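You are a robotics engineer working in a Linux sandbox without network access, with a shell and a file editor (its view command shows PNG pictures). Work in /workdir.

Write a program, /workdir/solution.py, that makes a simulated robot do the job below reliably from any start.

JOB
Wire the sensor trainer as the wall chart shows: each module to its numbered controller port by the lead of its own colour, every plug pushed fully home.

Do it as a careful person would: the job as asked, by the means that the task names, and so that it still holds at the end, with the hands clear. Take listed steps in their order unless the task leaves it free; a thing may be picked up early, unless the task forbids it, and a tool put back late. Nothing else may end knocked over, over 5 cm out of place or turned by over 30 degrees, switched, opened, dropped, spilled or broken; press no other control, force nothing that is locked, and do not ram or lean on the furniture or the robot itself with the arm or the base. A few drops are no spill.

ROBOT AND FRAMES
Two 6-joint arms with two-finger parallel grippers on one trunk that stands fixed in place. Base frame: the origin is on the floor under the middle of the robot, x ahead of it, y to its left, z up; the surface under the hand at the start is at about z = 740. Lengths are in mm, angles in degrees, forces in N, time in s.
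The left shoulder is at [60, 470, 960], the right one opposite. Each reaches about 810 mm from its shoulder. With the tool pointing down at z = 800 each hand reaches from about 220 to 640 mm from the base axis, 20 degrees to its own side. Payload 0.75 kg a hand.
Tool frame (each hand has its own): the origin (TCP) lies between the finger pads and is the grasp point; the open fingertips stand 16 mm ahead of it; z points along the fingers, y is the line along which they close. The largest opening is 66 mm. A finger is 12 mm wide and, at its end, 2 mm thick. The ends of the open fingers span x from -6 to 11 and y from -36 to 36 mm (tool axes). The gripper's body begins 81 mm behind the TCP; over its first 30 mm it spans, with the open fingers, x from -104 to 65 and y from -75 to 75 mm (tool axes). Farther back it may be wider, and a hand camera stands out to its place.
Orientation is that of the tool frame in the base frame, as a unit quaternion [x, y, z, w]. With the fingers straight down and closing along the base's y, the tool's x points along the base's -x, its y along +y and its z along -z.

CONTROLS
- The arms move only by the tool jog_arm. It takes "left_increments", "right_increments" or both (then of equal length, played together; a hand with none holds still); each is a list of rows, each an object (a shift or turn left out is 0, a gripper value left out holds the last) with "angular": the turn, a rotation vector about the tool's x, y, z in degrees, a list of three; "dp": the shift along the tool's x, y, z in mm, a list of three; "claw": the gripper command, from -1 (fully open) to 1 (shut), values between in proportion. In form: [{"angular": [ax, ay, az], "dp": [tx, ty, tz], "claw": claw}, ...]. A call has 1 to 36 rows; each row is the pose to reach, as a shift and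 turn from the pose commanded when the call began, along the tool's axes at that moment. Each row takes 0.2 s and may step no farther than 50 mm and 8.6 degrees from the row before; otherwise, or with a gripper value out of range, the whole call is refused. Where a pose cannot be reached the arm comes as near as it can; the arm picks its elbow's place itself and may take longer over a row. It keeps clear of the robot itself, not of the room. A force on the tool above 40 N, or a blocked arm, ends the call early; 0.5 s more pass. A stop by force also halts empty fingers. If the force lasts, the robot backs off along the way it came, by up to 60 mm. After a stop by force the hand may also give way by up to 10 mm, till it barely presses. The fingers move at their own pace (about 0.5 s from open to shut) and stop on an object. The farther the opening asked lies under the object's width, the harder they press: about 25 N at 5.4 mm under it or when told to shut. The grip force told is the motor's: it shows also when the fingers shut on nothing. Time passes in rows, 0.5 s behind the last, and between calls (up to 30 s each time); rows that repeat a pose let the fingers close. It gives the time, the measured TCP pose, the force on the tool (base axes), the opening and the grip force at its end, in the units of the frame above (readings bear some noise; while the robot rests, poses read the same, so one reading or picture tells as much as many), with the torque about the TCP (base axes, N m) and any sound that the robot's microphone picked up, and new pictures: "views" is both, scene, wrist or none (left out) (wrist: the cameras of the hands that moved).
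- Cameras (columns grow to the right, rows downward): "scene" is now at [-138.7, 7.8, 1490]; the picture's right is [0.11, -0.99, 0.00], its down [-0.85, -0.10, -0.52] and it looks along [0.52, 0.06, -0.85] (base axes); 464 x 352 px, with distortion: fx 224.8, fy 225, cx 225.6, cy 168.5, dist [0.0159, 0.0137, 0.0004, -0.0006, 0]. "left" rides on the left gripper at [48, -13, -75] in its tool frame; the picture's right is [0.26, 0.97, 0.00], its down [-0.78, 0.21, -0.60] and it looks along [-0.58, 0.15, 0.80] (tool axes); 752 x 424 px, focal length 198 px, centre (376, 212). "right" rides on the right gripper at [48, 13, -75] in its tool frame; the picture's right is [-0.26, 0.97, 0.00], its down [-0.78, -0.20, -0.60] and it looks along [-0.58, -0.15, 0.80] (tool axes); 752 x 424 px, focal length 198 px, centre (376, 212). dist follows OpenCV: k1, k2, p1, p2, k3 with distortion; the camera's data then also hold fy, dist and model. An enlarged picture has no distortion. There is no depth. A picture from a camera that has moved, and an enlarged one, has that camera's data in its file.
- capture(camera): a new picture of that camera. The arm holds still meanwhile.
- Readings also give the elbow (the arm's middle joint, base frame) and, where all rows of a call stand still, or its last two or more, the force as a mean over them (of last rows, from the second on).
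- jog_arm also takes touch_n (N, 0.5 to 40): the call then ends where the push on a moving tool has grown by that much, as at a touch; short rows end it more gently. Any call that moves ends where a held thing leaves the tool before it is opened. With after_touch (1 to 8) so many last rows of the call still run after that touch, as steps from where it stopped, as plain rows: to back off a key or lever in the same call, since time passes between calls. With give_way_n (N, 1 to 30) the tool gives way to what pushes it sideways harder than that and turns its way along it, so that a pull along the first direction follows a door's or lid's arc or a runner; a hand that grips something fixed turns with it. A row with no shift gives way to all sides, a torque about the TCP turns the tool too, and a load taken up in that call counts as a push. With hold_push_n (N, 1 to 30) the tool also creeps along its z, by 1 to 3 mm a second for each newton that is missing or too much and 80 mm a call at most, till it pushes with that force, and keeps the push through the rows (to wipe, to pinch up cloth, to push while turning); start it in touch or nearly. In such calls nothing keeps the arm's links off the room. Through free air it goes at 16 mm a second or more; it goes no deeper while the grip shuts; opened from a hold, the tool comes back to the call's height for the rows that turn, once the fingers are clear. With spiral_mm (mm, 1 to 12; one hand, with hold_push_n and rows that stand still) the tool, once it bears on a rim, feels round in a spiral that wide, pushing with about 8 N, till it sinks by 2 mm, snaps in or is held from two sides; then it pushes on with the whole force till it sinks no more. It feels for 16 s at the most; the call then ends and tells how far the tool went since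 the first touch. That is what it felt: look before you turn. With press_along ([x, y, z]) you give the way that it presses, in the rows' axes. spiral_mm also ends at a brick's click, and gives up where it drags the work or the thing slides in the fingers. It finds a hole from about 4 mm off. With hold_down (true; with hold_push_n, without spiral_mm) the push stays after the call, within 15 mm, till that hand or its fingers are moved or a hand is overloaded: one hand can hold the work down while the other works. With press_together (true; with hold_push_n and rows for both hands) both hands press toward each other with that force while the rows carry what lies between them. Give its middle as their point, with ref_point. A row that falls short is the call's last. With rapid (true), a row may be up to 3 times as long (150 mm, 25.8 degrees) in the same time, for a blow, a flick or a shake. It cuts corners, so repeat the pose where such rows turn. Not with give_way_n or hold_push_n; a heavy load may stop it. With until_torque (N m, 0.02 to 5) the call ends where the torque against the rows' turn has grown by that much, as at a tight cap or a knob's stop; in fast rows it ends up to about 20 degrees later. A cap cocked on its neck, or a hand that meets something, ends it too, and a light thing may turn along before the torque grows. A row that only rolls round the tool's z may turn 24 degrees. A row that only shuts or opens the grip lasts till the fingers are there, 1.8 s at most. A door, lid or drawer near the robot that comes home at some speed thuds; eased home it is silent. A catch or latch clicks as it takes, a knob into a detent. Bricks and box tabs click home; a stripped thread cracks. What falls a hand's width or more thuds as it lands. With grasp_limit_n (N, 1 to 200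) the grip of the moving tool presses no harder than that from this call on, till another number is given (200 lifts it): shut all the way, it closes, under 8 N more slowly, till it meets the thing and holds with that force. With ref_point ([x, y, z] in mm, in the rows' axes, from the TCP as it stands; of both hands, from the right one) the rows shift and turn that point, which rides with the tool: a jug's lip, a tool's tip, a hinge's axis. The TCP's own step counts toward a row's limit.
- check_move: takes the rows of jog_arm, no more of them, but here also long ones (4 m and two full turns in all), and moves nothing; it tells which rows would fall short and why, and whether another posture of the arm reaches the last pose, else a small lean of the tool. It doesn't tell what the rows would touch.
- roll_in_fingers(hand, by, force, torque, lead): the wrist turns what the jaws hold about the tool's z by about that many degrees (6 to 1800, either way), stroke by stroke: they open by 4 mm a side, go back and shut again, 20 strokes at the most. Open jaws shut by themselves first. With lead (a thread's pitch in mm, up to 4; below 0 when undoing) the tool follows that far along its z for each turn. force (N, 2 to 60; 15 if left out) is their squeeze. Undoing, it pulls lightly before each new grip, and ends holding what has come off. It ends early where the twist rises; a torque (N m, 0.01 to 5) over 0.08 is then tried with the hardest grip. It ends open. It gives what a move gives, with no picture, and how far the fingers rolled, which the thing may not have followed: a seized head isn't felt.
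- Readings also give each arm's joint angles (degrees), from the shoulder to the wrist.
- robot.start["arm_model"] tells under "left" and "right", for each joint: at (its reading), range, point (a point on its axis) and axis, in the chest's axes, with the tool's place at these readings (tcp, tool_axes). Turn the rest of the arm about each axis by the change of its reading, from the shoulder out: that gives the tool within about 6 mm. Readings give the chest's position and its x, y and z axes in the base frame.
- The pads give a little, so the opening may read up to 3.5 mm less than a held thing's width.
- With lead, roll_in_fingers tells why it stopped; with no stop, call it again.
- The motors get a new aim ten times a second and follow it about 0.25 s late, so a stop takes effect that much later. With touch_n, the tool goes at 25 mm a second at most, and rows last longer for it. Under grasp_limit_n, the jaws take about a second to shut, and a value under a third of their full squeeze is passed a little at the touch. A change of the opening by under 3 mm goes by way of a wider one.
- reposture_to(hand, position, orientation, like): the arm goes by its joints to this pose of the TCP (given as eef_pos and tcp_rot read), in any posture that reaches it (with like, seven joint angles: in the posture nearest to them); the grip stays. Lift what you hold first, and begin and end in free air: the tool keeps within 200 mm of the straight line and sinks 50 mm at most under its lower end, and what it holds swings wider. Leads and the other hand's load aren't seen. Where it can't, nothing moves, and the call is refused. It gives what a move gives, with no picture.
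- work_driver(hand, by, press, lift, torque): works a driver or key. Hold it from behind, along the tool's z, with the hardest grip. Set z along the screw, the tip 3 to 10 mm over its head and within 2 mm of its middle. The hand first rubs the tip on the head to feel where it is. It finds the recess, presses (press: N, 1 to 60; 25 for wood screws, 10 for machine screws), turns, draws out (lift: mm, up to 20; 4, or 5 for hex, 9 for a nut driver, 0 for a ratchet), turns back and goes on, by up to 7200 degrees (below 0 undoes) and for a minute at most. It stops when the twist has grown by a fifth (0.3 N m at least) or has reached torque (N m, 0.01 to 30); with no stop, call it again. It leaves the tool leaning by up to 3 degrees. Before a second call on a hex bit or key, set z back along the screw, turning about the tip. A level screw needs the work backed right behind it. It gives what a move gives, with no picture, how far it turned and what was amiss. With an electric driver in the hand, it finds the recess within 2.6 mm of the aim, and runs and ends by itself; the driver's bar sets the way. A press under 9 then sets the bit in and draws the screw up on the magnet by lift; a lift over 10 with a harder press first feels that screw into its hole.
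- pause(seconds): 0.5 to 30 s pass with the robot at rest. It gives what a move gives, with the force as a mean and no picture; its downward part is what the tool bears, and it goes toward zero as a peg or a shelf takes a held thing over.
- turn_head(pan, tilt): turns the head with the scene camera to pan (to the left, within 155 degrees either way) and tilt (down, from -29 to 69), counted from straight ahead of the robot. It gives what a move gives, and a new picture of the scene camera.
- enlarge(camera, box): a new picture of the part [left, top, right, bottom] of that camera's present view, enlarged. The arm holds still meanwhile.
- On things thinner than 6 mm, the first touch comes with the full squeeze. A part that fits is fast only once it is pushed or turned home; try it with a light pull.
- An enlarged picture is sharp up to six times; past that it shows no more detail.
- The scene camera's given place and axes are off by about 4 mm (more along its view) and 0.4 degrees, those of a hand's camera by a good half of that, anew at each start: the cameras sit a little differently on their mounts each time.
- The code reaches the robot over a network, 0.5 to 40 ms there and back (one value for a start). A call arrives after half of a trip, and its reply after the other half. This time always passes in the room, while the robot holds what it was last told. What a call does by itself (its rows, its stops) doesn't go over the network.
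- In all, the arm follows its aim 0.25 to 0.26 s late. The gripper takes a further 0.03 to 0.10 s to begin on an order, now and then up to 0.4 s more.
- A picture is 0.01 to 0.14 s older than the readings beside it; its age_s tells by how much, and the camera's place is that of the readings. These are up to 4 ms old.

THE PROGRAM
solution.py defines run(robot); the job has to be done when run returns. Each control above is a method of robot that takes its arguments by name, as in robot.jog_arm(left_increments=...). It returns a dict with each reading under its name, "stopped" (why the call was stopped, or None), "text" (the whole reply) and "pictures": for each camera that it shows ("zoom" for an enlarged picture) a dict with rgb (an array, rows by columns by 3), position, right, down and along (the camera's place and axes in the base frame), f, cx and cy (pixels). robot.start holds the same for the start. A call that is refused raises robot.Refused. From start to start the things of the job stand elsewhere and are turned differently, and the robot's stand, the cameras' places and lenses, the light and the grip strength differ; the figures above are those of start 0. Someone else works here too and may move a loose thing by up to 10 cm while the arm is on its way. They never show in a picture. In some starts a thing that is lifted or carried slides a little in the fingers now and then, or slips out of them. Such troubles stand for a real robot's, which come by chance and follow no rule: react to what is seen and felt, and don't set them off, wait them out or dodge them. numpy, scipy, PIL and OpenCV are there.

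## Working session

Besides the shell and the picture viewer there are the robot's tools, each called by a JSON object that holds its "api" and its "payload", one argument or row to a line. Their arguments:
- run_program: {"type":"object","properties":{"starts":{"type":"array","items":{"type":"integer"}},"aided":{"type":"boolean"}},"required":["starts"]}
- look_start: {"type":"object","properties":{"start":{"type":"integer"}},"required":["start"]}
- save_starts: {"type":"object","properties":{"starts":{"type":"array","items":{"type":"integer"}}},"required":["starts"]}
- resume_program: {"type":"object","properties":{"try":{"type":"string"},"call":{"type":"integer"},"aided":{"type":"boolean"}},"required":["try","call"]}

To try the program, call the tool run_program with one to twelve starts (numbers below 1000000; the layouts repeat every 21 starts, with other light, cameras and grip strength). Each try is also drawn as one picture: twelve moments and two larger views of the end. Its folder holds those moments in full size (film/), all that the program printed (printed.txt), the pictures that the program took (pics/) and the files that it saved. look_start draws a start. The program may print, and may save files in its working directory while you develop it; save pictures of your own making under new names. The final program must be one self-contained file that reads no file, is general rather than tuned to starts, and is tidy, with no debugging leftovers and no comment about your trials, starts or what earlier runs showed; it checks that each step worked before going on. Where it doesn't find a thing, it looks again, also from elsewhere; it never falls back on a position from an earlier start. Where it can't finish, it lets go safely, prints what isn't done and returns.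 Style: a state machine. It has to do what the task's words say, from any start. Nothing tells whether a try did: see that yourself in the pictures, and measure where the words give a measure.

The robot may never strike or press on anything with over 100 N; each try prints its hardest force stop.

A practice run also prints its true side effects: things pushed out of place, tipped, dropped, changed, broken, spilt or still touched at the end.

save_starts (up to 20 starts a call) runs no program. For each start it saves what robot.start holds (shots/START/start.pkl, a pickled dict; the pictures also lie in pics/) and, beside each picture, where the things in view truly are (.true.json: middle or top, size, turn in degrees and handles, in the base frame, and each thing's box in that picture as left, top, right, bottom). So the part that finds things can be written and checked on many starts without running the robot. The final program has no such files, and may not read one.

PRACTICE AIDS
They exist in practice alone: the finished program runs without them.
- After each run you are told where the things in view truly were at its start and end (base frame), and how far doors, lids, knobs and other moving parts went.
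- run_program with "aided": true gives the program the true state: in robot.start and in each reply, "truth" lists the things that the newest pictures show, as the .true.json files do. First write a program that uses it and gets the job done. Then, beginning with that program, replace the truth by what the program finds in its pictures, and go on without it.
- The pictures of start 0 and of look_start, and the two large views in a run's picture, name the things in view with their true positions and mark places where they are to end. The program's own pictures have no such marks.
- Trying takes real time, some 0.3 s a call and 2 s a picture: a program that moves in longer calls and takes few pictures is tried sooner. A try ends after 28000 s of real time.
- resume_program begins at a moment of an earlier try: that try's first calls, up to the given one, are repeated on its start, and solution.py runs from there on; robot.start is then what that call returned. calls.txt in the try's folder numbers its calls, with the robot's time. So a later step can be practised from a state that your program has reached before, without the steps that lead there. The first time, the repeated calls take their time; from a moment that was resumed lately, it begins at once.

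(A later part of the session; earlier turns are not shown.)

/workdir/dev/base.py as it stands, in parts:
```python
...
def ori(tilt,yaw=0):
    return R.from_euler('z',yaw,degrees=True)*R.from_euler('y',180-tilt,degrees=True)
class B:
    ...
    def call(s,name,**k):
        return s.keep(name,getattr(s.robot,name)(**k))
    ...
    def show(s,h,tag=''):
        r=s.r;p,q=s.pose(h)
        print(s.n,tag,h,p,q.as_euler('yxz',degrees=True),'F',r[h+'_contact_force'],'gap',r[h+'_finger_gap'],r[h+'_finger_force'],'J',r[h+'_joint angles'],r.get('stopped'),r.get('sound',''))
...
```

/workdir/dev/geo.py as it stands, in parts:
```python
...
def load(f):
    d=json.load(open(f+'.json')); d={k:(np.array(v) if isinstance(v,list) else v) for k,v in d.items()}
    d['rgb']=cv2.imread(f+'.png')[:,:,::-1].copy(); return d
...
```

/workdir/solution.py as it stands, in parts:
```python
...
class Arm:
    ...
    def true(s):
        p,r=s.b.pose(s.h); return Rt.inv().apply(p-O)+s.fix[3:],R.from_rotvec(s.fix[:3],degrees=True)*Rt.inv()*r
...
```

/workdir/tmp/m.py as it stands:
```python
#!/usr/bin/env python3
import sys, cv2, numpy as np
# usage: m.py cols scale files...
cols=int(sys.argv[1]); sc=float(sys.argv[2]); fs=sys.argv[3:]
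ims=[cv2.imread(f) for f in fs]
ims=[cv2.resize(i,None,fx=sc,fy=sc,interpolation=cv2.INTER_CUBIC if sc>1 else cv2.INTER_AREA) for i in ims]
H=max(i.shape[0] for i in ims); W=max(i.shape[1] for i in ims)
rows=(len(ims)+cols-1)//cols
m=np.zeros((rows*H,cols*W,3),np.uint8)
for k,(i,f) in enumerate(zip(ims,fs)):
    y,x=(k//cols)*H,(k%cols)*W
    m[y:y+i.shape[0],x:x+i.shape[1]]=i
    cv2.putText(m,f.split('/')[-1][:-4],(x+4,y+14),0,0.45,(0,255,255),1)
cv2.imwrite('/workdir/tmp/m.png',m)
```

View /workdir/tmp/m.png

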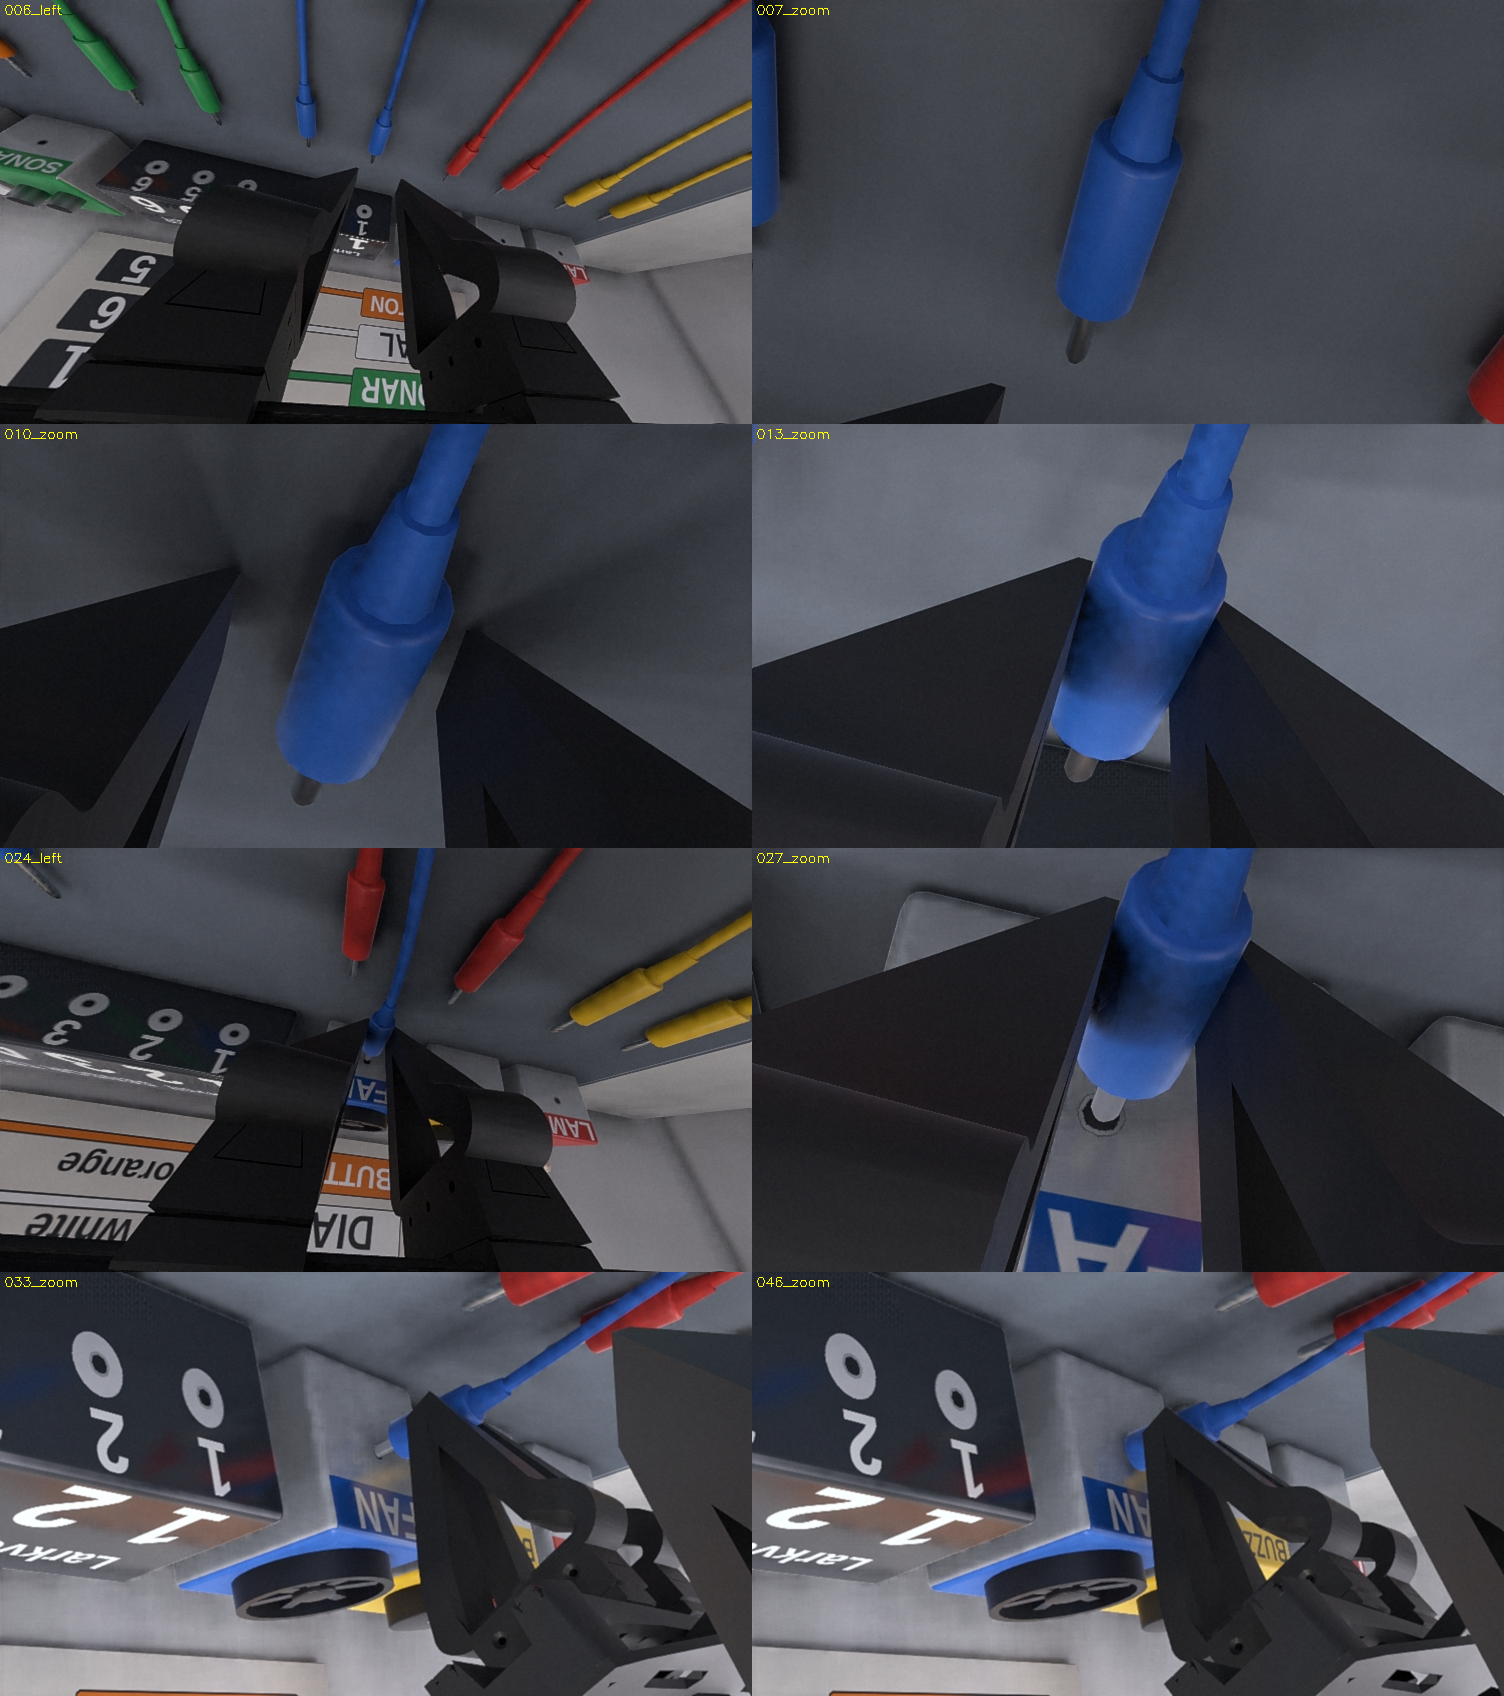

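```bash
cd /workdir; python3 tmp/m.py 2 1.5 runs/003_start0/pics/{002_scene,003_zoom,004_zoom,005_zoom,006_zoom,007_zoom}.png; cat dev/e1.py; cat runs/003_start0/pics/002_scene.json; echo; cat runs/003_start0/pics/003_zoom.json; python3 -c "
import pickle
s=pickle.load(open('shots/3/start.pkl','rb'))
for k,v in s.items():
    if k=='pictures':
        print({c:{a:(b if a!='rgb' else b.shape) for a,b in p.items()} for c,p in v.items()})
    else: print(k, str(v)[:1500])
"
```

```text
def run(robot):
    b=B(robot)
    b.step('right',[0,-300,0]); b.show('right')
    b.call('turn_head',pan=0,tilt=45)
    for tilt,pos in ((30,[430,71,860]),(30,[460,71,800]),(20,[460,71,800])):
        b.go('left',pos,ori(tilt),claw=0); b.show('left')
        b.go('left',pos,ori(tilt),views='both'); b.show('left')
        r=b.call('enlarge',camera='left',box=[250,120,500,300]); print(r['text'],r['pictures']['zoom']['rgb'].shape)
    for d in ([1,0,0],[0,1,0],[0,0,1]):
        for k in [1]*5+[-1]*8:
            b.step('left',np.array(d)*k); b.show('left',str(np.array(d)*k))
{"position": [-124.7, 0.0, 1508.2], "right": [0.0009, -1.0, 0.0], "down": [-0.7061, -0.0006, -0.7081], "along": [0.7081, 0.0006, -0.7061], "f": 224.8, "cx": 225.6, "cy": 168.5, "fy": 225.0, "dist": [0.0159, 0.0137, 0.0004, -0.0006, 0], "model": "radial", "age_s": 0.032}
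{"position": [-124.7, 0.0, 1508.2], "right": [0.0009, -1.0, 0.0], "down": [-0.7061, -0.0006, -0.7081], "along": [0.7081, 0.0006, -0.7061], "f": 571.6, "cx": 195.5, "cy": 274.4, "age_s": 0.052}stopped None
text clock: 0.0
left_eef_pos: [344.7, 285.9, 1075.7]
left_tcp_rot: [0.001, 1.0, 0.003, -0.005]
left_contact_force: [0.3, -0.4, -0.2]
left_ft_torque: [-0.03, 0.06, -0.02]
left_finger_gap: 66.0
left_finger_force: 0.1
left_joint angles: [32.9, -3.3, 0.0, 90.9, 0.0, 93.2, 32.8]
left_elbow: [94.9, 447.0, 1262.9]
right_eef_pos: [348.7, -50.7, 1006.7]
right_tcp_rot: [-0.003, 1.0, -0.006, -0.005]
right_contact_force: [0.3, 0.7, 0.1]
right_ft_torque: [0.0, -0.01, -0.02]
right_finger_gap: 66.0
right_finger_force: 0.1
right_joint angles: [55.4, 33.1, 0.0, 51.7, 0.1, 96.2, 55.0]
right_elbow: [180.9, -294.0, 1179.0]
chest position: [0.0, 0.0, 960.0]
chest axes: [[1.0, 0.0, 0.0], [0.0, 1.0, 0.0], [0.0, 0.0, 1.0]]
head pan, tilt: [24.1, 50.8]
clock 0.0
left_eef_pos [344.7, 285.9, 1075.7]
left_tcp_rot [0.001, 1.0, 0.003, -0.005]
left_contact_force [0.3, -0.4, -0.2]
left_ft_torque [-0.03, 0.06, -0.02]
left_finger_gap 66.0
left_finger_force 0.1
left_joint angles [32.9, -3.3, 0.0, 90.9, 0.0, 93.2, 32.8]
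left_elbow [94.9, 447.0, 1262.9]
right_eef_pos [348.7, -50.7, 1006.7]
right_tcp_rot [-0.003, 1.0, -0.006, -0.005]
right_contact_force [0.3, 0.7, 0.1]
right_ft_torque [0.0, -0.01, -0.02]
right_finger_gap 66.0
right_finger_force 0.1
right_joint angles [55.4, 33.1, 0.0, 51.7, 0.1, 96.2, 55.0]
right_elbow [180.9, -294.0, 1179.0]
chest position [0.0, 0.0, 960.0]
chest axes [[1.0, 0.0, 0.0], [0.0, 1.0, 0.0], [0.0, 0.0, 1.0]]
head pan, tilt [24.1, 50.8]
{'scene': {'position': array([-136.7,   31.5, 1500.1]), 'right': array([ 0.4091, -0.9125,  0.    ]), 'down': array([-0.7068, -0.3169, -0.6325]), 'along': array([ 0.5772,  0.2587, -0.7746]), 'f': 185.5, 'cx': 225.6, 'cy': 168.5, 'fy': 185.6, 'dist': array([ 0.0159,  0.0137,  0.0004, -0.0006,  0.    ]), 'model': 'radial', 'age_s': 0.053, 'rgb': (352, 464, 3)}, 'right': {'position': array([ 301. ,  -37.4, 1082.3]), 'right': array([ 0.2495,  0.9683, -0.0153]), 'down': array([ 0.7835, -0.1925,  0.5907]), 'along': array([ 0.5691, -0.1594, -0.8067]), 'f': 197.6, 'cx': 376.0, 'cy': 212.0, 'age_s': 0.022, 'rgb': (424, 752, 3)}, 'left': {'position': array([ 298.3,  271.3, 1149.8]), 'right': array([-0.2555,  0.9668,  0.01  ]), 'down': array([0.7823, 0.2006, 0.5896]), 'along': array([ 0.568 ,  0.1585, -0.8076]), 'f': 197.6, 'cx': 376.0, 'cy': 212.0, 'age_s': 0.054, 'rgb': (424, 752, 3)}}
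arm_model {'left': {'at': [32.91, -3.33, 0.0, 90.94, -0.02, 93.18, 32.78], 'range': [[-175.0, 175.0], [-104.0, 70.0], [0.0, 0.0], [2.0, 178.0], [-175.0, 175.0], [-105.0, 126.0], [-175.0, 175.0]], 'point': [[60.0, 470.0, -48.0], [60.0, 470.0, 0.0], [60.0, 470.0, 0.0], [95.3, 447.2, 303.0], [263.0, 338.6, 311.3], [346.9, 284.3, 315.5], [345.7, 285.2, 210.8]], 'axis': [[0.0, 0.0, -1.0], [0.5432, 0.8396, 0.0], [0.0, 0.0, 0.0], [0.5432, 0.8396, 0.0], [-0.8388, 0.5428, -0.0418], [0.5432, 0.8396, 0.0004], [0.0114, -0.0078, 0.9999]], 'slides': [False, False, False, False, False, False, False], 'tcp': [344.7, 285.9, 115.8], 'tool_axes': [[-0.9999, 0.0013, 0.0106], [0.0014, 1.0, 0.0078], [-0.0106, 0.0078, -0.9999]]}, 'right': {'at': [55.4, 33.06, 0.0, 51.72, 0.15, 96.2, 55.03], 'range': [[-175.0, 175.0], [-104.0, 70.0], [0.0, 0.0], [2.0, 178.0], [-175.0, 175.0], [-105.0, 126.0], [-175.0, 175.0]], 'point': [[60.0, -470.0, -48.1], [60.0, -470.0, 0.0], [60.0, -470.0, 0.0], [181.3, -294.2, 219.0], [294.4, -130.3, 237.2], [350.9, -48.3, 246.2], [349.7, -49.6, 141.5]], 'axis': [[0.0, 0.0, 1.0], [-0.8231, 0.5679, 0.0], [0.0, 0.0, 0.0], [-0.8231, 0.5679, 0.0], [0.5655, 0.8197, 0.091], [-0.8233, 0.5677, 0.0025], [-0.0118, -0.0126, -0.9999]], 'slides': [False, False, False, False, False, False, False], 'tcp': [348.6, -50.8, 46.5], 'tool_axes': [[-0.9999, -0.0058, 0.0111], [-0.006, 0.9999, -0.0126], [-0.011, -0.0126, -0.9999]]}}
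```

View /workdir/tmp/m.png

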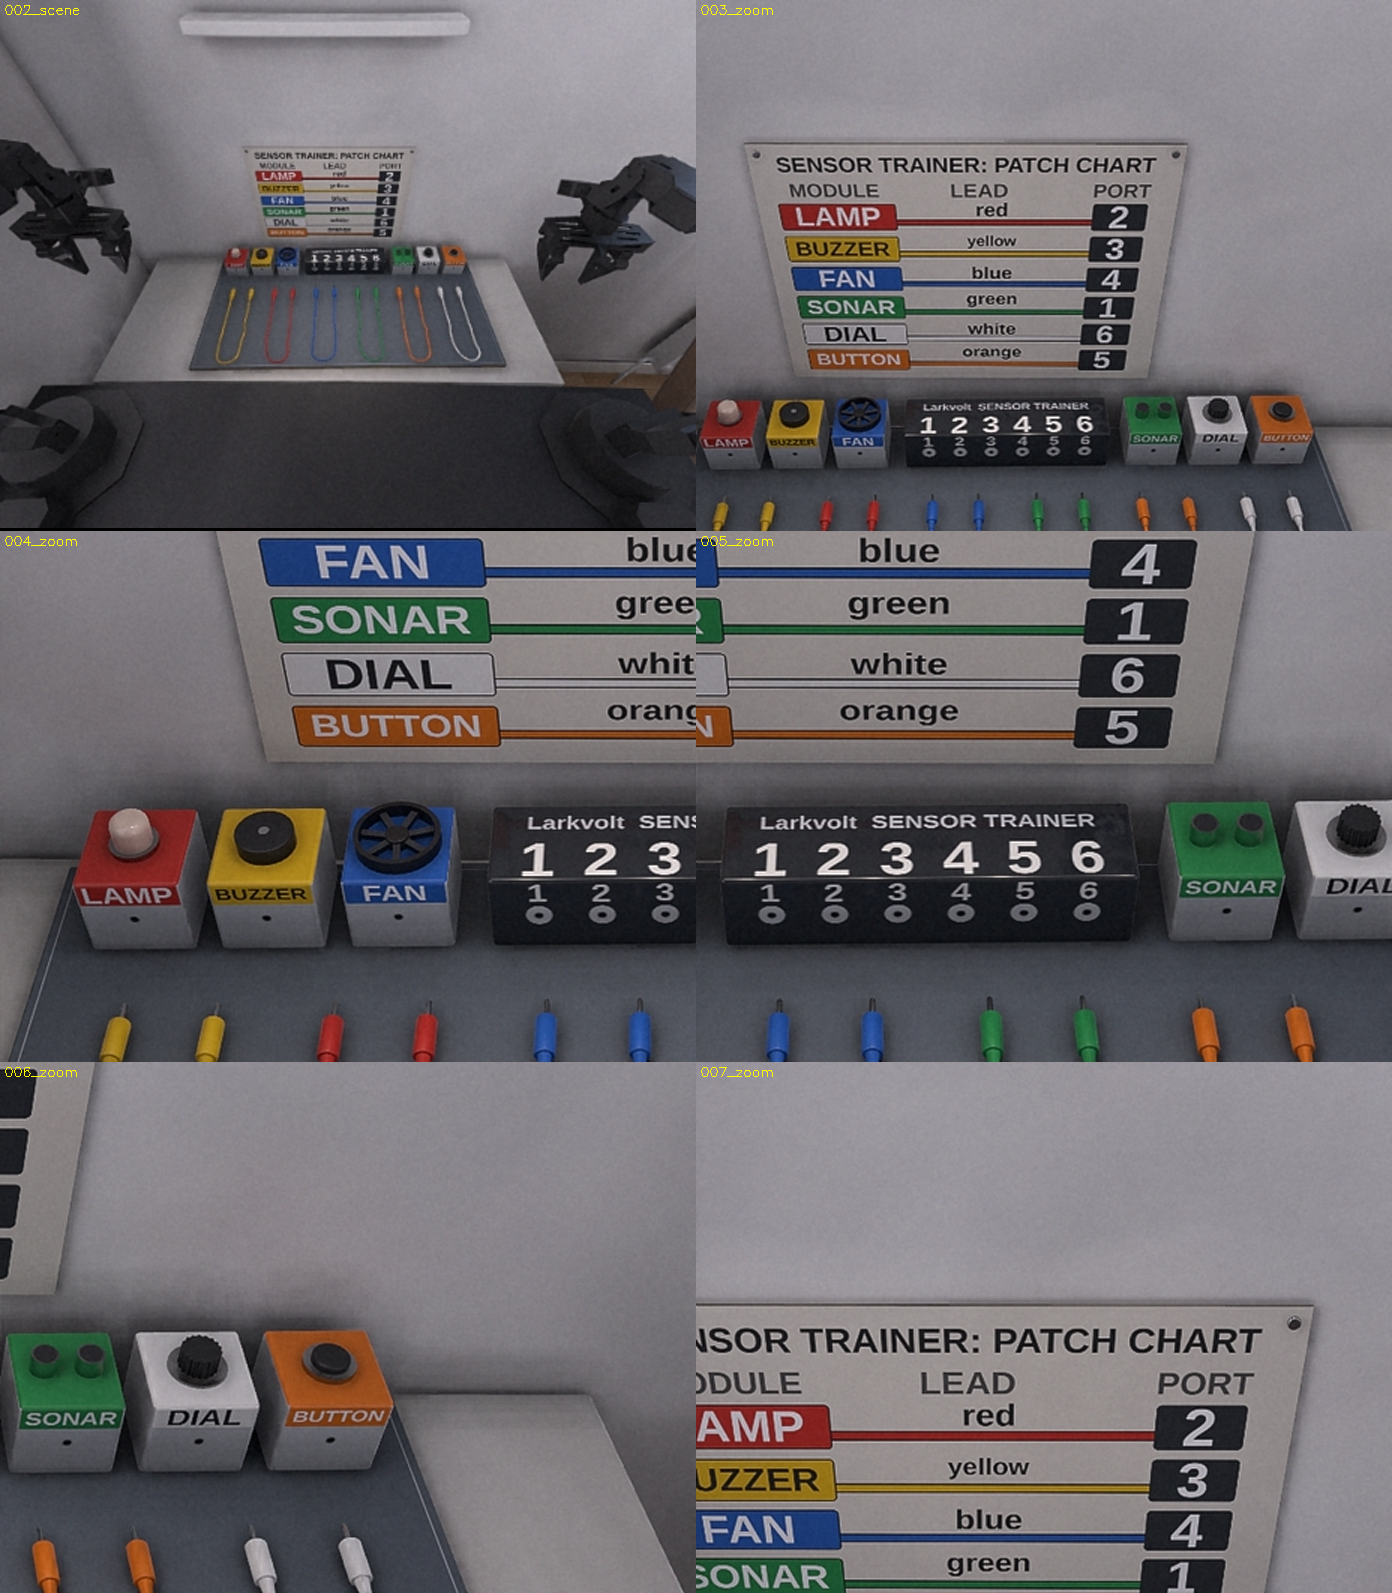

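```bash
cd /workdir; cat > dev/e9.py <<'EOF'
def run(robot):
    b=B(robot)
    for h,sg in(('left',1),('right',-1)):
        b.call('reposture_to',hand=h,position=[300,470*sg,1060],orientation=list(ori(0).as_quat())); b.show(h)
    p=b.call('turn_head',pan=5,tilt=45)['pictures']['scene']
    def zoom(P):
        d=np.array(P,float)-p['position']; z=d@p['along']
        u=d@p['right']/z*p['f']+p['cx']; v=d@p['down']/z*p['f']+p['cy']
        box=[int(u.min()),int(v.min()),int(u.max())+1,int(v.max())+1]
        r=b.call('enlarge',camera='scene',box=box)['pictures']['zoom']; print(box,r['rgb'].shape,r['f'],r['cx'],r['cy'])
    zoom([[x,y,780] for x in(420,680) for y in(-460,630)])
    zoom([[x,y,780] for x in(470,600) for y in(-100,200)])
    zoom([[600,y,z] for z in(800,1150) for y in(-250,450)])
EOF
cat dev/base.py dev/e9.py > solution.py
python3 - <<'EOF'
import json,numpy as np,glob,pickle
for n in range(20):
    T=[]
    for f in glob.glob(f'shots/{n}/pics/*.true.json'):
        T+= [t for t in json.load(open(f))['things'] if t['name'].endswith('plug')]
    lead={'yellow':295,'red':177,'blue':59,'green':-59,'orange':-177,'white':-295}
    P={(t['name'],tuple(t['centre'])) for t in T}
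    by={}
    for nm,c in P: by.setdefault(nm.split()[0],[]).append(c)
    cy=np.mean([np.mean(v,0)[1]-lead[k] for k,v in by.items() if len(v)==2]); cx=np.mean([c[0] for _,c in P])
    s=pickle.load(open(f'shots/{n}/start.pkl','rb'))
    print(n,round(cx),round(cy),T[0]['yaw'],T[0]['centre'][2],s['pictures']['scene']['f'],s['pictures']['left']['f'],s['left_eef_pos'],s['right_eef_pos'],s['left_finger_gap'])
EOF
```

```text
0 476 -14 -89.0 758.0 224.8 197.6 [268.3, 108.3, 1088.0] [272.8, -94.8, 1064.3] 66.0
1 426 39 -89.0 758.0 189.5 197.6 [364.1, 203.9, 1025.5] [334.4, -110.1, 978.8] 66.1
2 483 12 -89.0 758.0 196.6 197.6 [355.4, 219.4, 1060.2] [278.4, -75.3, 1048.8] 65.9
3 474 99 -91.0 758.0 185.5 197.6 [344.7, 285.9, 1075.7] [348.7, -50.7, 1006.7] 66.0
4 424 83 -89.0 758.0 226.9 197.6 [335.3, 294.9, 1106.6] [350.8, -36.3, 999.0] 66.0
5 434 81 -89.0 758.0 217.5 197.6 [443.8, 376.4, 1031.7] [350.3, -34.7, 977.5] 66.0
6 481 124 -90.0 758.0 217.4 197.6 [416.3, 395.9, 1101.7] [348.2, -51.9, 977.5] 65.9
7 483 71 -90.0 758.0 191.9 197.6 [326.6, 260.5, 1068.7] [336.9, -103.7, 1027.2] 65.9
8 472 182 -89.0 758.0 176.7 197.6 [379.4, 389.0, 1012.1] [288.0, 12.8, 977.0] 66.0
9 426 25 -89.0 758.0 221.1 197.6 [350.8, 227.2, 1071.9] [331.4, -117.9, 978.5] 66.0
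10 436 126 -90.0 758.0 179.4 197.6 [360.3, 373.2, 1100.5] [349.1, -44.3, 976.8] 66.0
11 436 57 -89.0 758.0 230.9 197.6 [415.6, 263.7, 1016.0] [349.7, -42.4, 977.0] 65.9
12 417 5 -89.0 758.0 177.2 197.6 [356.5, 217.0, 1019.2] [327.4, -131.0, 1052.4] 66.0
13 476 114 -89.0 758.0 219.2 197.6 [350.0, 294.0, 1002.8] [285.4, -43.2, 1063.4] 66.0
14 472 110 -89.0 758.0 246.2 197.6 [424.5, 324.3, 1003.1] [345.3, -72.5, 1039.2] 66.0
15 477 56 -90.0 758.0 205.6 197.6 [366.0, 269.4, 1038.9] [345.4, -65.7, 977.8] 66.0
16 418 193 -89.0 758.0 228.6 197.6 [421.1, 421.8, 1097.2] [287.1, 17.1, 977.0] 65.9
17 483 73 -91.0 758.0 245.7 197.6 [305.5, 179.1, 1078.0] [344.3, -71.9, 977.6] 66.1
18 416 70 -90.0 758.0 194.5 197.6 [393.3, 334.7, 1067.4] [350.2, -40.4, 1026.1] 66.0
19 420 55 -90.0 758.0 206.4 197.6 [419.0, 321.7, 1009.3] [347.2, -56.0, 977.6] 65.9
```

{"api": "run_program", "payload": {
  "starts": [3,5,8,12]
}}

```text
start 3: the program ran to its end; ended at 5 s after 6 calls; force stops 0; side effects: none; picture: runs/012_start3/film.png
truly, at the start (base frame, mm): red patch lead middle [356.0, 279.0, 754.0]; red plug middle [478.0, 302.0, 758.0], turned -91.0 degrees; red plug middle [477.0, 250.0, 758.0], turned -91.0 degrees; yellow patch lead middle [359.0, 397.0, 754.0]; yellow plug middle [481.0, 420.0, 758.0], turned -91.0 degrees; yellow plug middle [479.0, 368.0, 758.0], turned -91.0 degrees; blue patch lead middle [354.0, 161.0, 754.0]; blue plug middle [475.0, 184.0, 758.0], turned -91.0 degrees; blue plug middle [474.0, 132.0, 758.0], turned -91.0 degrees; green patch lead middle [351.0, 43.0, 754.0]; green plug middle [473.0, 67.0, 758.0], turned -91.0 degrees; green plug middle [472.0, 14.0, 758.0], turned -91.0 degrees; white patch lead middle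 [346.0, -193.0, 754.0]; white plug middle [468.0, -169.0, 758.0], turned -91.0 degrees; white plug middle [467.0, -222.0, 758.0], turned -91.0 degrees; orange patch lead middle [348.0, -75.0, 754.0]
truly, at the end (base frame, mm): red patch lead middle [356.0, 279.0, 754.0]; red plug middle [478.0, 302.0, 758.0], turned -91.0 degrees; red plug middle [477.0, 250.0, 758.0], turned -91.0 degrees; yellow patch lead middle [359.0, 397.0, 754.0]; yellow plug middle [481.0, 420.0, 758.0], turned -91.0 degrees; yellow plug middle [479.0, 368.0, 758.0], turned -91.0 degrees; blue patch lead middle [354.0, 161.0, 754.0]; blue plug middle [475.0, 184.0, 758.0], turned -91.0 degrees; blue plug middle [474.0, 132.0, 758.0], turned -91.0 degrees; green patch lead middle [351.0, 43.0, 754.0]; green plug middle [473.0, 67.0, 758.0], turned -91.0 degrees; green plug middle [472.0, 14.0, 758.0], turned -91.0 degrees; white patch lead middle [346.0, -193.0, 754.0]; white plug middle [468.0, -169.0, 758.0], turned -91.0 degrees; white plug middle [467.0, -222.0, 758.0], turned -91.0 degrees; orange patch lead middle [348.0, -75.0, 754.0]
1  left [ 301.1  469.3 1057.2] [-179.31   -0.11    0.  ] F [4.5, -0.2, 3.8] gap 66.0 0.0 J [0.1, -21.8, 0.0, 112.5, 0.1, 90.0, 0.1] None 
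2  right [ 300.8 -469.7 1056.6] [-178.97   -0.     -0.11] F [4.5, -0.7, 3.3] gap 66.0 0.2 J [0.1, -21.7, 0.0, 112.6, 0.0, 90.1, 0.1] None 
[112, 153, 336, 203] (354, 464, 3) 387.2 234.9 157.3
[198, 166, 258, 189] (354, 464, 3) 1436.7 213.3 107.7
[137, 101, 305, 170] (354, 464, 3) 514.1 244.3 268.4

start 5: the program ran to its end; ended at 5 s after 6 calls; force stops 0; side effects: none; picture: runs/012_start5/film.png
truly, at the start (base frame, mm): red patch lead middle [311.0, 257.0, 754.0]; red plug middle [432.0, 284.0, 758.0], turned -89.0 degrees; red plug middle [433.0, 232.0, 758.0], turned -89.0 degrees; yellow patch lead middle [309.0, 375.0, 754.0]; yellow plug middle [430.0, 402.0, 758.0], turned -89.0 degrees; yellow plug middle [431.0, 350.0, 758.0], turned -89.0 degrees; blue patch lead middle [313.0, 139.0, 754.0]; blue plug middle [433.0, 166.0, 758.0], turned -89.0 degrees; blue plug middle [434.0, 114.0, 758.0], turned -89.0 degrees; green patch lead middle [314.0, 20.0, 754.0]; green plug middle [435.0, 48.0, 758.0], turned -89.0 degrees; green plug middle [436.0, -4.0, 758.0], turned -89.0 degrees; white patch lead middle [317.0, -216.0, 754.0]; white plug middle [438.0, -188.0, 758.0], turned -89.0 degrees; white plug middle [439.0, -240.0, 758.0], turned -89.0 degrees; orange patch lead middle [316.0, -97.0, 754.0]
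truly, at the end (base frame, mm): red patch lead middle [311.0, 257.0, 754.0]; red plug middle [432.0, 284.0, 758.0], turned -89.0 degrees; red plug middle [433.0, 232.0, 758.0], turned -89.0 degrees; yellow patch lead middle [309.0, 375.0, 754.0]; yellow plug middle [430.0, 402.0, 758.0], turned -89.0 degrees; yellow plug middle [431.0, 350.0, 758.0], turned -89.0 degrees; blue patch lead middle [313.0, 139.0, 754.0]; blue plug middle [433.0, 166.0, 758.0], turned -89.0 degrees; blue plug middle [434.0, 114.0, 758.0], turned -89.0 degrees; green patch lead middle [314.0, 20.0, 754.0]; green plug middle [435.0, 48.0, 758.0], turned -89.0 degrees; green plug middle [436.0, -4.0, 758.0], turned -89.0 degrees; white patch lead middle [317.0, -216.0, 754.0]; white plug middle [438.0, -188.0, 758.0], turned -89.0 degrees; white plug middle [439.0, -240.0, 758.0], turned -89.0 degrees; orange patch lead middle [316.0, -97.0, 754.0]
1  left [ 302.4  469.6 1056.7] [-179.54    0.11   -0.12] F [4.1, 0.1, 1.2] gap 66.0 0.0 J [0.2, -21.7, 0.0, 112.6, -0.1, 89.7, 0.0] None 
2  right [ 300.9 -469.2 1056.5] [-179.08    0.      0.11] F [4.9, -0.6, 2.2] gap 66.0 0.1 J [0.1, -21.8, 0.0, 112.6, 0.0, 90.1, 0.0] None 
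[92, 151, 354, 209] (354, 464, 3) 388.1 236.2 156.7
[193, 167, 263, 193] (354, 464, 3) 1443.0 216.0 101.0
[121, 90, 319, 170] (354, 464, 3) 511.9 244.7 267.4

start 8: the program ran to its end; ended at 5 s after 6 calls; force stops 0; side effects: none; picture: runs/012_start8/film.png
truly, at the start (base frame, mm): red patch lead middle [347.0, 357.0, 754.0]; red plug middle [468.0, 385.0, 758.0], turned -89.0 degrees; red plug middle [469.0, 333.0, 758.0], turned -89.0 degrees; yellow patch lead middle [345.0, 475.0, 754.0]; yellow plug middle [465.0, 503.0, 758.0], turned -89.0 degrees; yellow plug middle [467.0, 451.0, 758.0], turned -89.0 degrees; blue patch lead middle [350.0, 239.0, 754.0]; blue plug middle [471.0, 267.0, 758.0], turned -89.0 degrees; blue plug middle [472.0, 215.0, 758.0], turned -89.0 degrees; green patch lead middle [353.0, 121.0, 754.0]; green plug middle [473.0, 150.0, 758.0], turned -89.0 degrees; green plug middle [474.0, 97.0, 758.0], turned -89.0 degrees; white patch lead middle [358.0, -115.0, 754.0]; white plug middle [478.0, -86.0, 758.0], turned -89.0 degrees; white plug middle [480.0, -138.0, 758.0], turned -89.0 degrees; orange patch lead middle [355.0, 3.0, 754.0]
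truly, at the end (base frame, mm): red patch lead middle [347.0, 357.0, 754.0]; red plug middle [468.0, 385.0, 758.0], turned -89.0 degrees; red plug middle [469.0, 333.0, 758.0], turned -89.0 degrees; yellow patch lead middle [345.0, 475.0, 754.0]; yellow plug middle [465.0, 503.0, 758.0], turned -89.0 degrees; yellow plug middle [467.0, 451.0, 758.0], turned -89.0 degrees; blue patch lead middle [350.0, 239.0, 754.0]; blue plug middle [471.0, 267.0, 758.0], turned -89.0 degrees; blue plug middle [472.0, 215.0, 758.0], turned -89.0 degrees; green patch lead middle [353.0, 121.0, 754.0]; green plug middle [473.0, 150.0, 758.0], turned -89.0 degrees; green plug middle [474.0, 97.0, 758.0], turned -89.0 degrees; white patch lead middle [358.0, -115.0, 754.0]; white plug middle [478.0, -86.0, 758.0], turned -89.0 degrees; white plug middle [480.0, -138.0, 758.0], turned -89.0 degrees; orange patch lead middle [355.0, 3.0, 754.0]
1  left [ 302.2  469.1 1056.5] [-179.54    0.      0.34] F [4.8, -0.8, 1.5] gap 66.0 0.1 J [0.2, -21.8, 0.0, 112.6, 0.0, 89.7, 0.5] None 
2  right [ 300.6 -469.3 1056.5] [-178.85    0.34    0.11] F [4.2, 0.4, 3.4] gap 66.0 0.1 J [0.0, -21.7, 0.0, 112.6, 0.3, 90.2, -0.2] None 
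[117, 154, 330, 202] (354, 464, 3) 387.8 236.2 156.3
[199, 167, 256, 189] (354, 464, 3) 1439.2 216.3 99.8
[141, 104, 302, 170] (354, 464, 3) 511.2 243.4 268.0

start 12: the program ran to its end; ended at 4 s after 6 calls; force stops 0; side effects: none; picture: runs/012_start12/film.png
truly, at the start (base frame, mm): red patch lead middle [295.0, 181.0, 754.0]; red plug middle [416.0, 208.0, 758.0], turned -89.0 degrees; red plug middle [416.0, 156.0, 758.0], turned -90.0 degrees; yellow patch lead middle [293.0, 299.0, 754.0]; yellow plug middle [415.0, 326.0, 758.0], turned -89.0 degrees; yellow plug middle [415.0, 274.0, 758.0], turned -90.0 degrees; blue patch lead middle [296.0, 63.0, 754.0]; blue plug middle [417.0, 90.0, 758.0], turned -89.0 degrees; blue plug middle [417.0, 38.0, 758.0], turned -90.0 degrees; green patch lead middle [297.0, -55.0, 754.0]; green plug middle [418.0, -28.0, 758.0], turned -89.0 degrees; green plug middle [418.0, -80.0, 758.0], turned -90.0 degrees; white patch lead middle [299.0, -291.0, 754.0]; white plug middle [420.0, -264.0, 758.0], turned -89.0 degrees; white plug middle [420.0, -316.0, 758.0], turned -90.0 degrees; orange patch lead middle [298.0, -173.0, 754.0]
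truly, at the end (base frame, mm): red patch lead middle [295.0, 181.0, 754.0]; red plug middle [416.0, 208.0, 758.0], turned -89.0 degrees; red plug middle [416.0, 156.0, 758.0], turned -90.0 degrees; yellow patch lead middle [293.0, 299.0, 754.0]; yellow plug middle [415.0, 326.0, 758.0], turned -89.0 degrees; yellow plug middle [415.0, 274.0, 758.0], turned -90.0 degrees; blue patch lead middle [296.0, 63.0, 754.0]; blue plug middle [417.0, 90.0, 758.0], turned -89.0 degrees; blue plug middle [417.0, 38.0, 758.0], turned -90.0 degrees; green patch lead middle [297.0, -55.0, 754.0]; green plug middle [418.0, -28.0, 758.0], turned -89.0 degrees; green plug middle [418.0, -80.0, 758.0], turned -90.0 degrees; white patch lead middle [299.0, -291.0, 754.0]; white plug middle [420.0, -264.0, 758.0], turned -89.0 degrees; white plug middle [420.0, -316.0, 758.0], turned -90.0 degrees; orange patch lead middle [298.0, -173.0, 754.0]
1  left [ 302.7  469.1 1056.3] [-179.31    0.     -0.  ] F [5.2, 0.2, 1.0] gap 66.0 0.0 J [0.2, -21.5, 0.0, 112.5, 0.0, 89.8, 0.2] None 
2  right [ 300.9 -468.7 1056.2] [-179.08    0.      0.11] F [4.1, 0.7, 3.2] gap 66.0 0.1 J [0.3, -21.7, 0.0, 112.7, 0.0, 90.0, 0.1] None 
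[117, 154, 331, 202] (354, 464, 3) 387.1 235.1 156.5
[199, 167, 256, 189] (354, 464, 3) 1443.1 216.3 99.8
[141, 104, 302, 170] (354, 464, 3) 512.6 243.4 268.0
```

```bash
cd /workdir; ls runs/012_start3/pics; python3 tmp/m.py 4 1 runs/012_start{3,5,8,12}/pics/00[3-6]_{scene,zoom}.png 2>&1 || true; ls runs/012_start{3,5,8,12}/pics/00[1-9]*.png | xargs python3 tmp/m.py 4 1
```

```text
000_left.json
000_left.png
000_right.json
000_right.png
000_scene.json
000_scene.png
003_scene.json
003_scene.png
004_zoom.json
004_zoom.png
005_zoom.json
005_zoom.png
006_zoom.json
006_zoom.png
```

View /workdir/tmp/m.png

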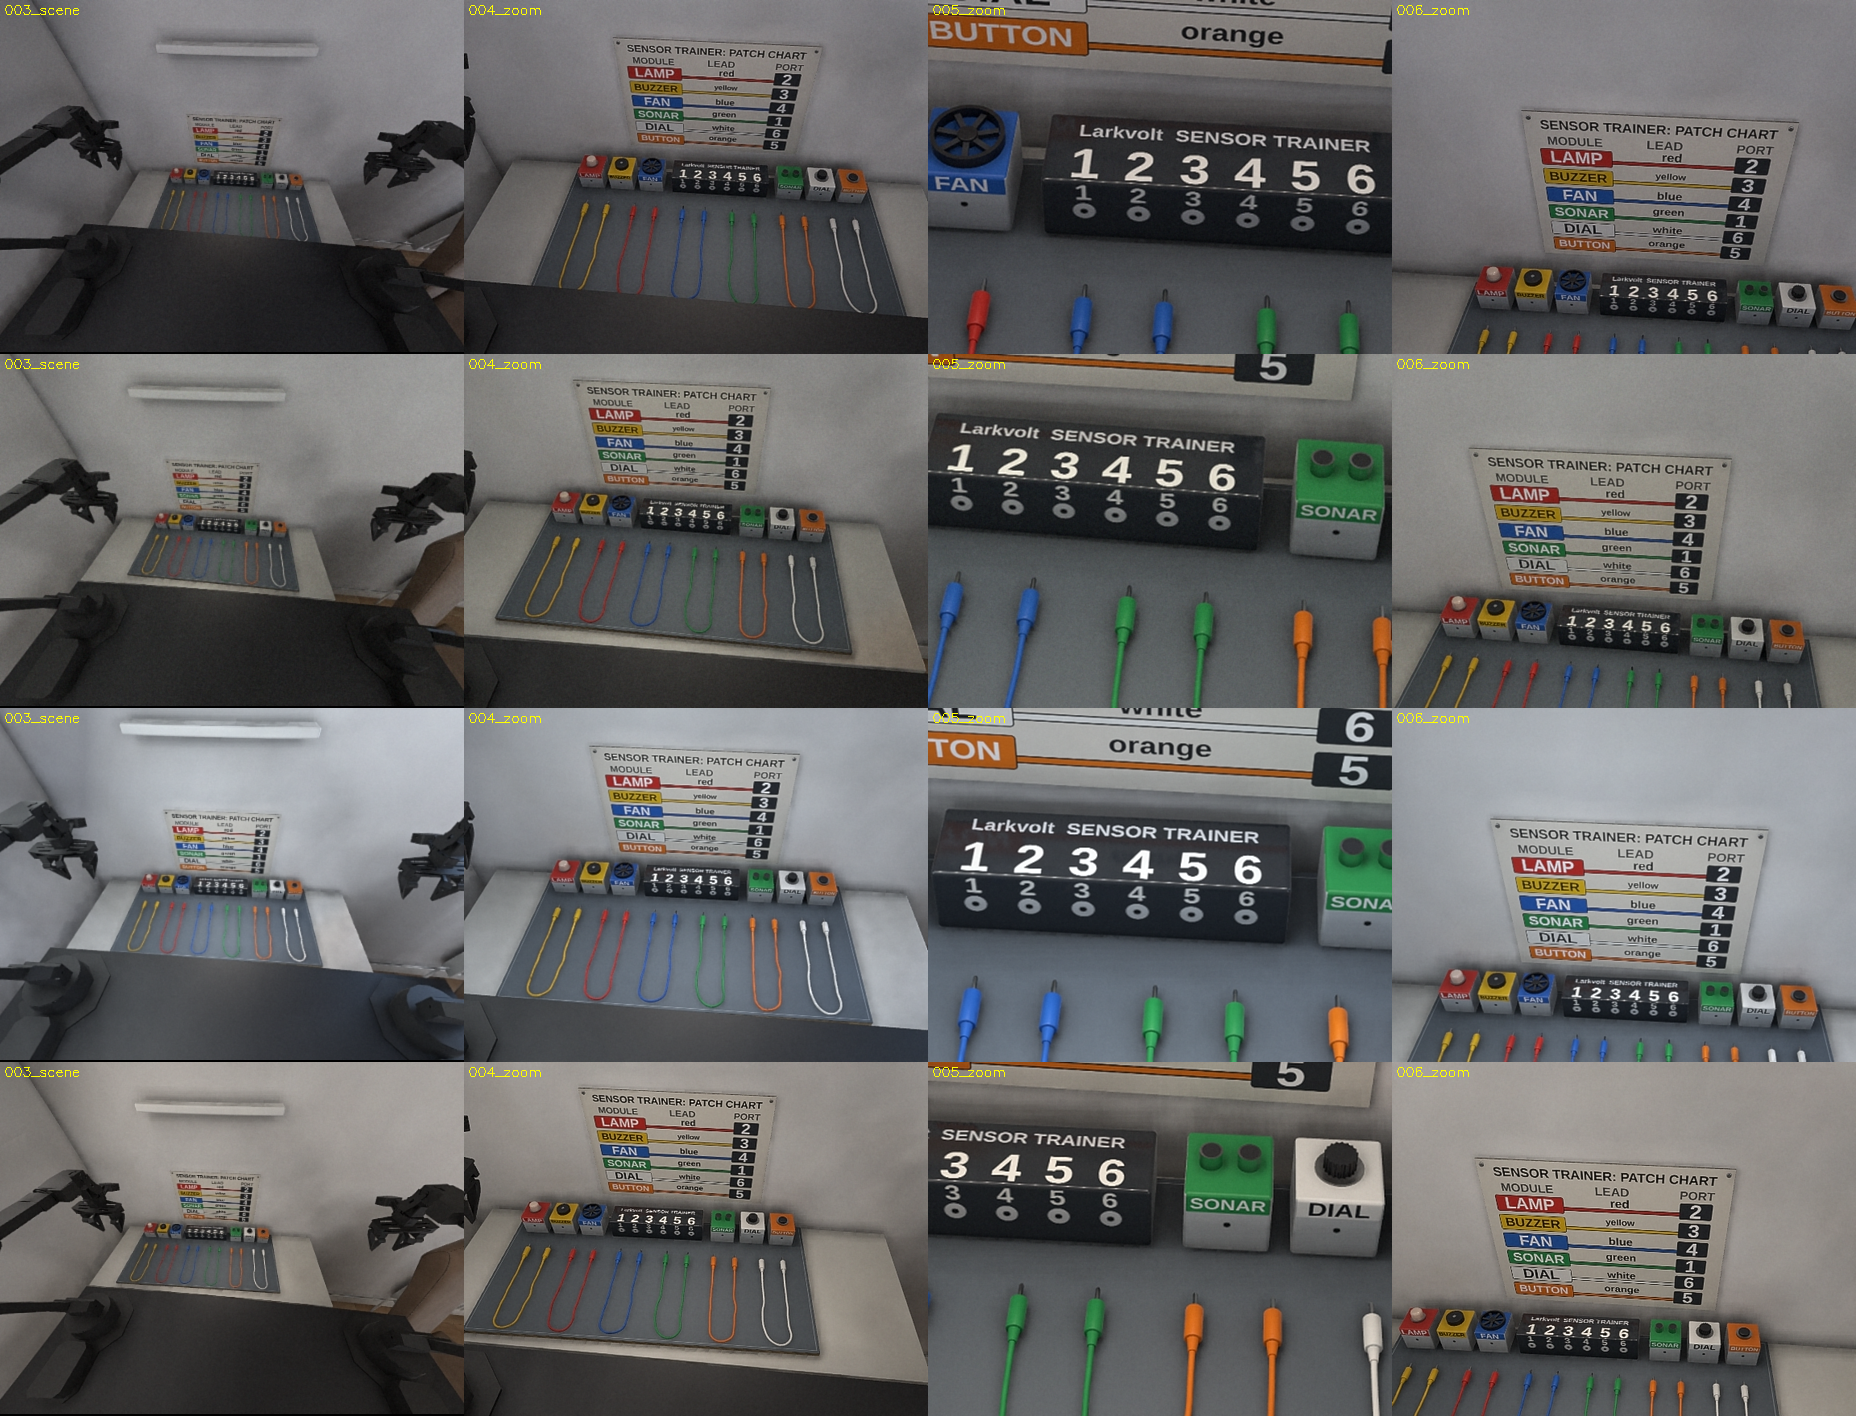

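```bash
cd /workdir; python3 - <<'EOF'
import cv2,numpy as np
ims=[]
for n in (0,1,2,3,4,5):
    row=[]
    for h in('left','right'):
        im=cv2.imread(f'shots/{n}/pics/000_{h}.png')[130:290,270:482]
        im=cv2.resize(im,None,fx=3,fy=3,interpolation=cv2.INTER_CUBIC)
        im=(255*(im/255.)**.6).astype(np.uint8)
        row.append(im)
    ims.append(np.vstack(row))
cv2.imwrite('tmp/m.png',np.vstack([np.hstack(ims[:3]),np.hstack(ims[3:])]))
EOF
```

```text
(no output)
```

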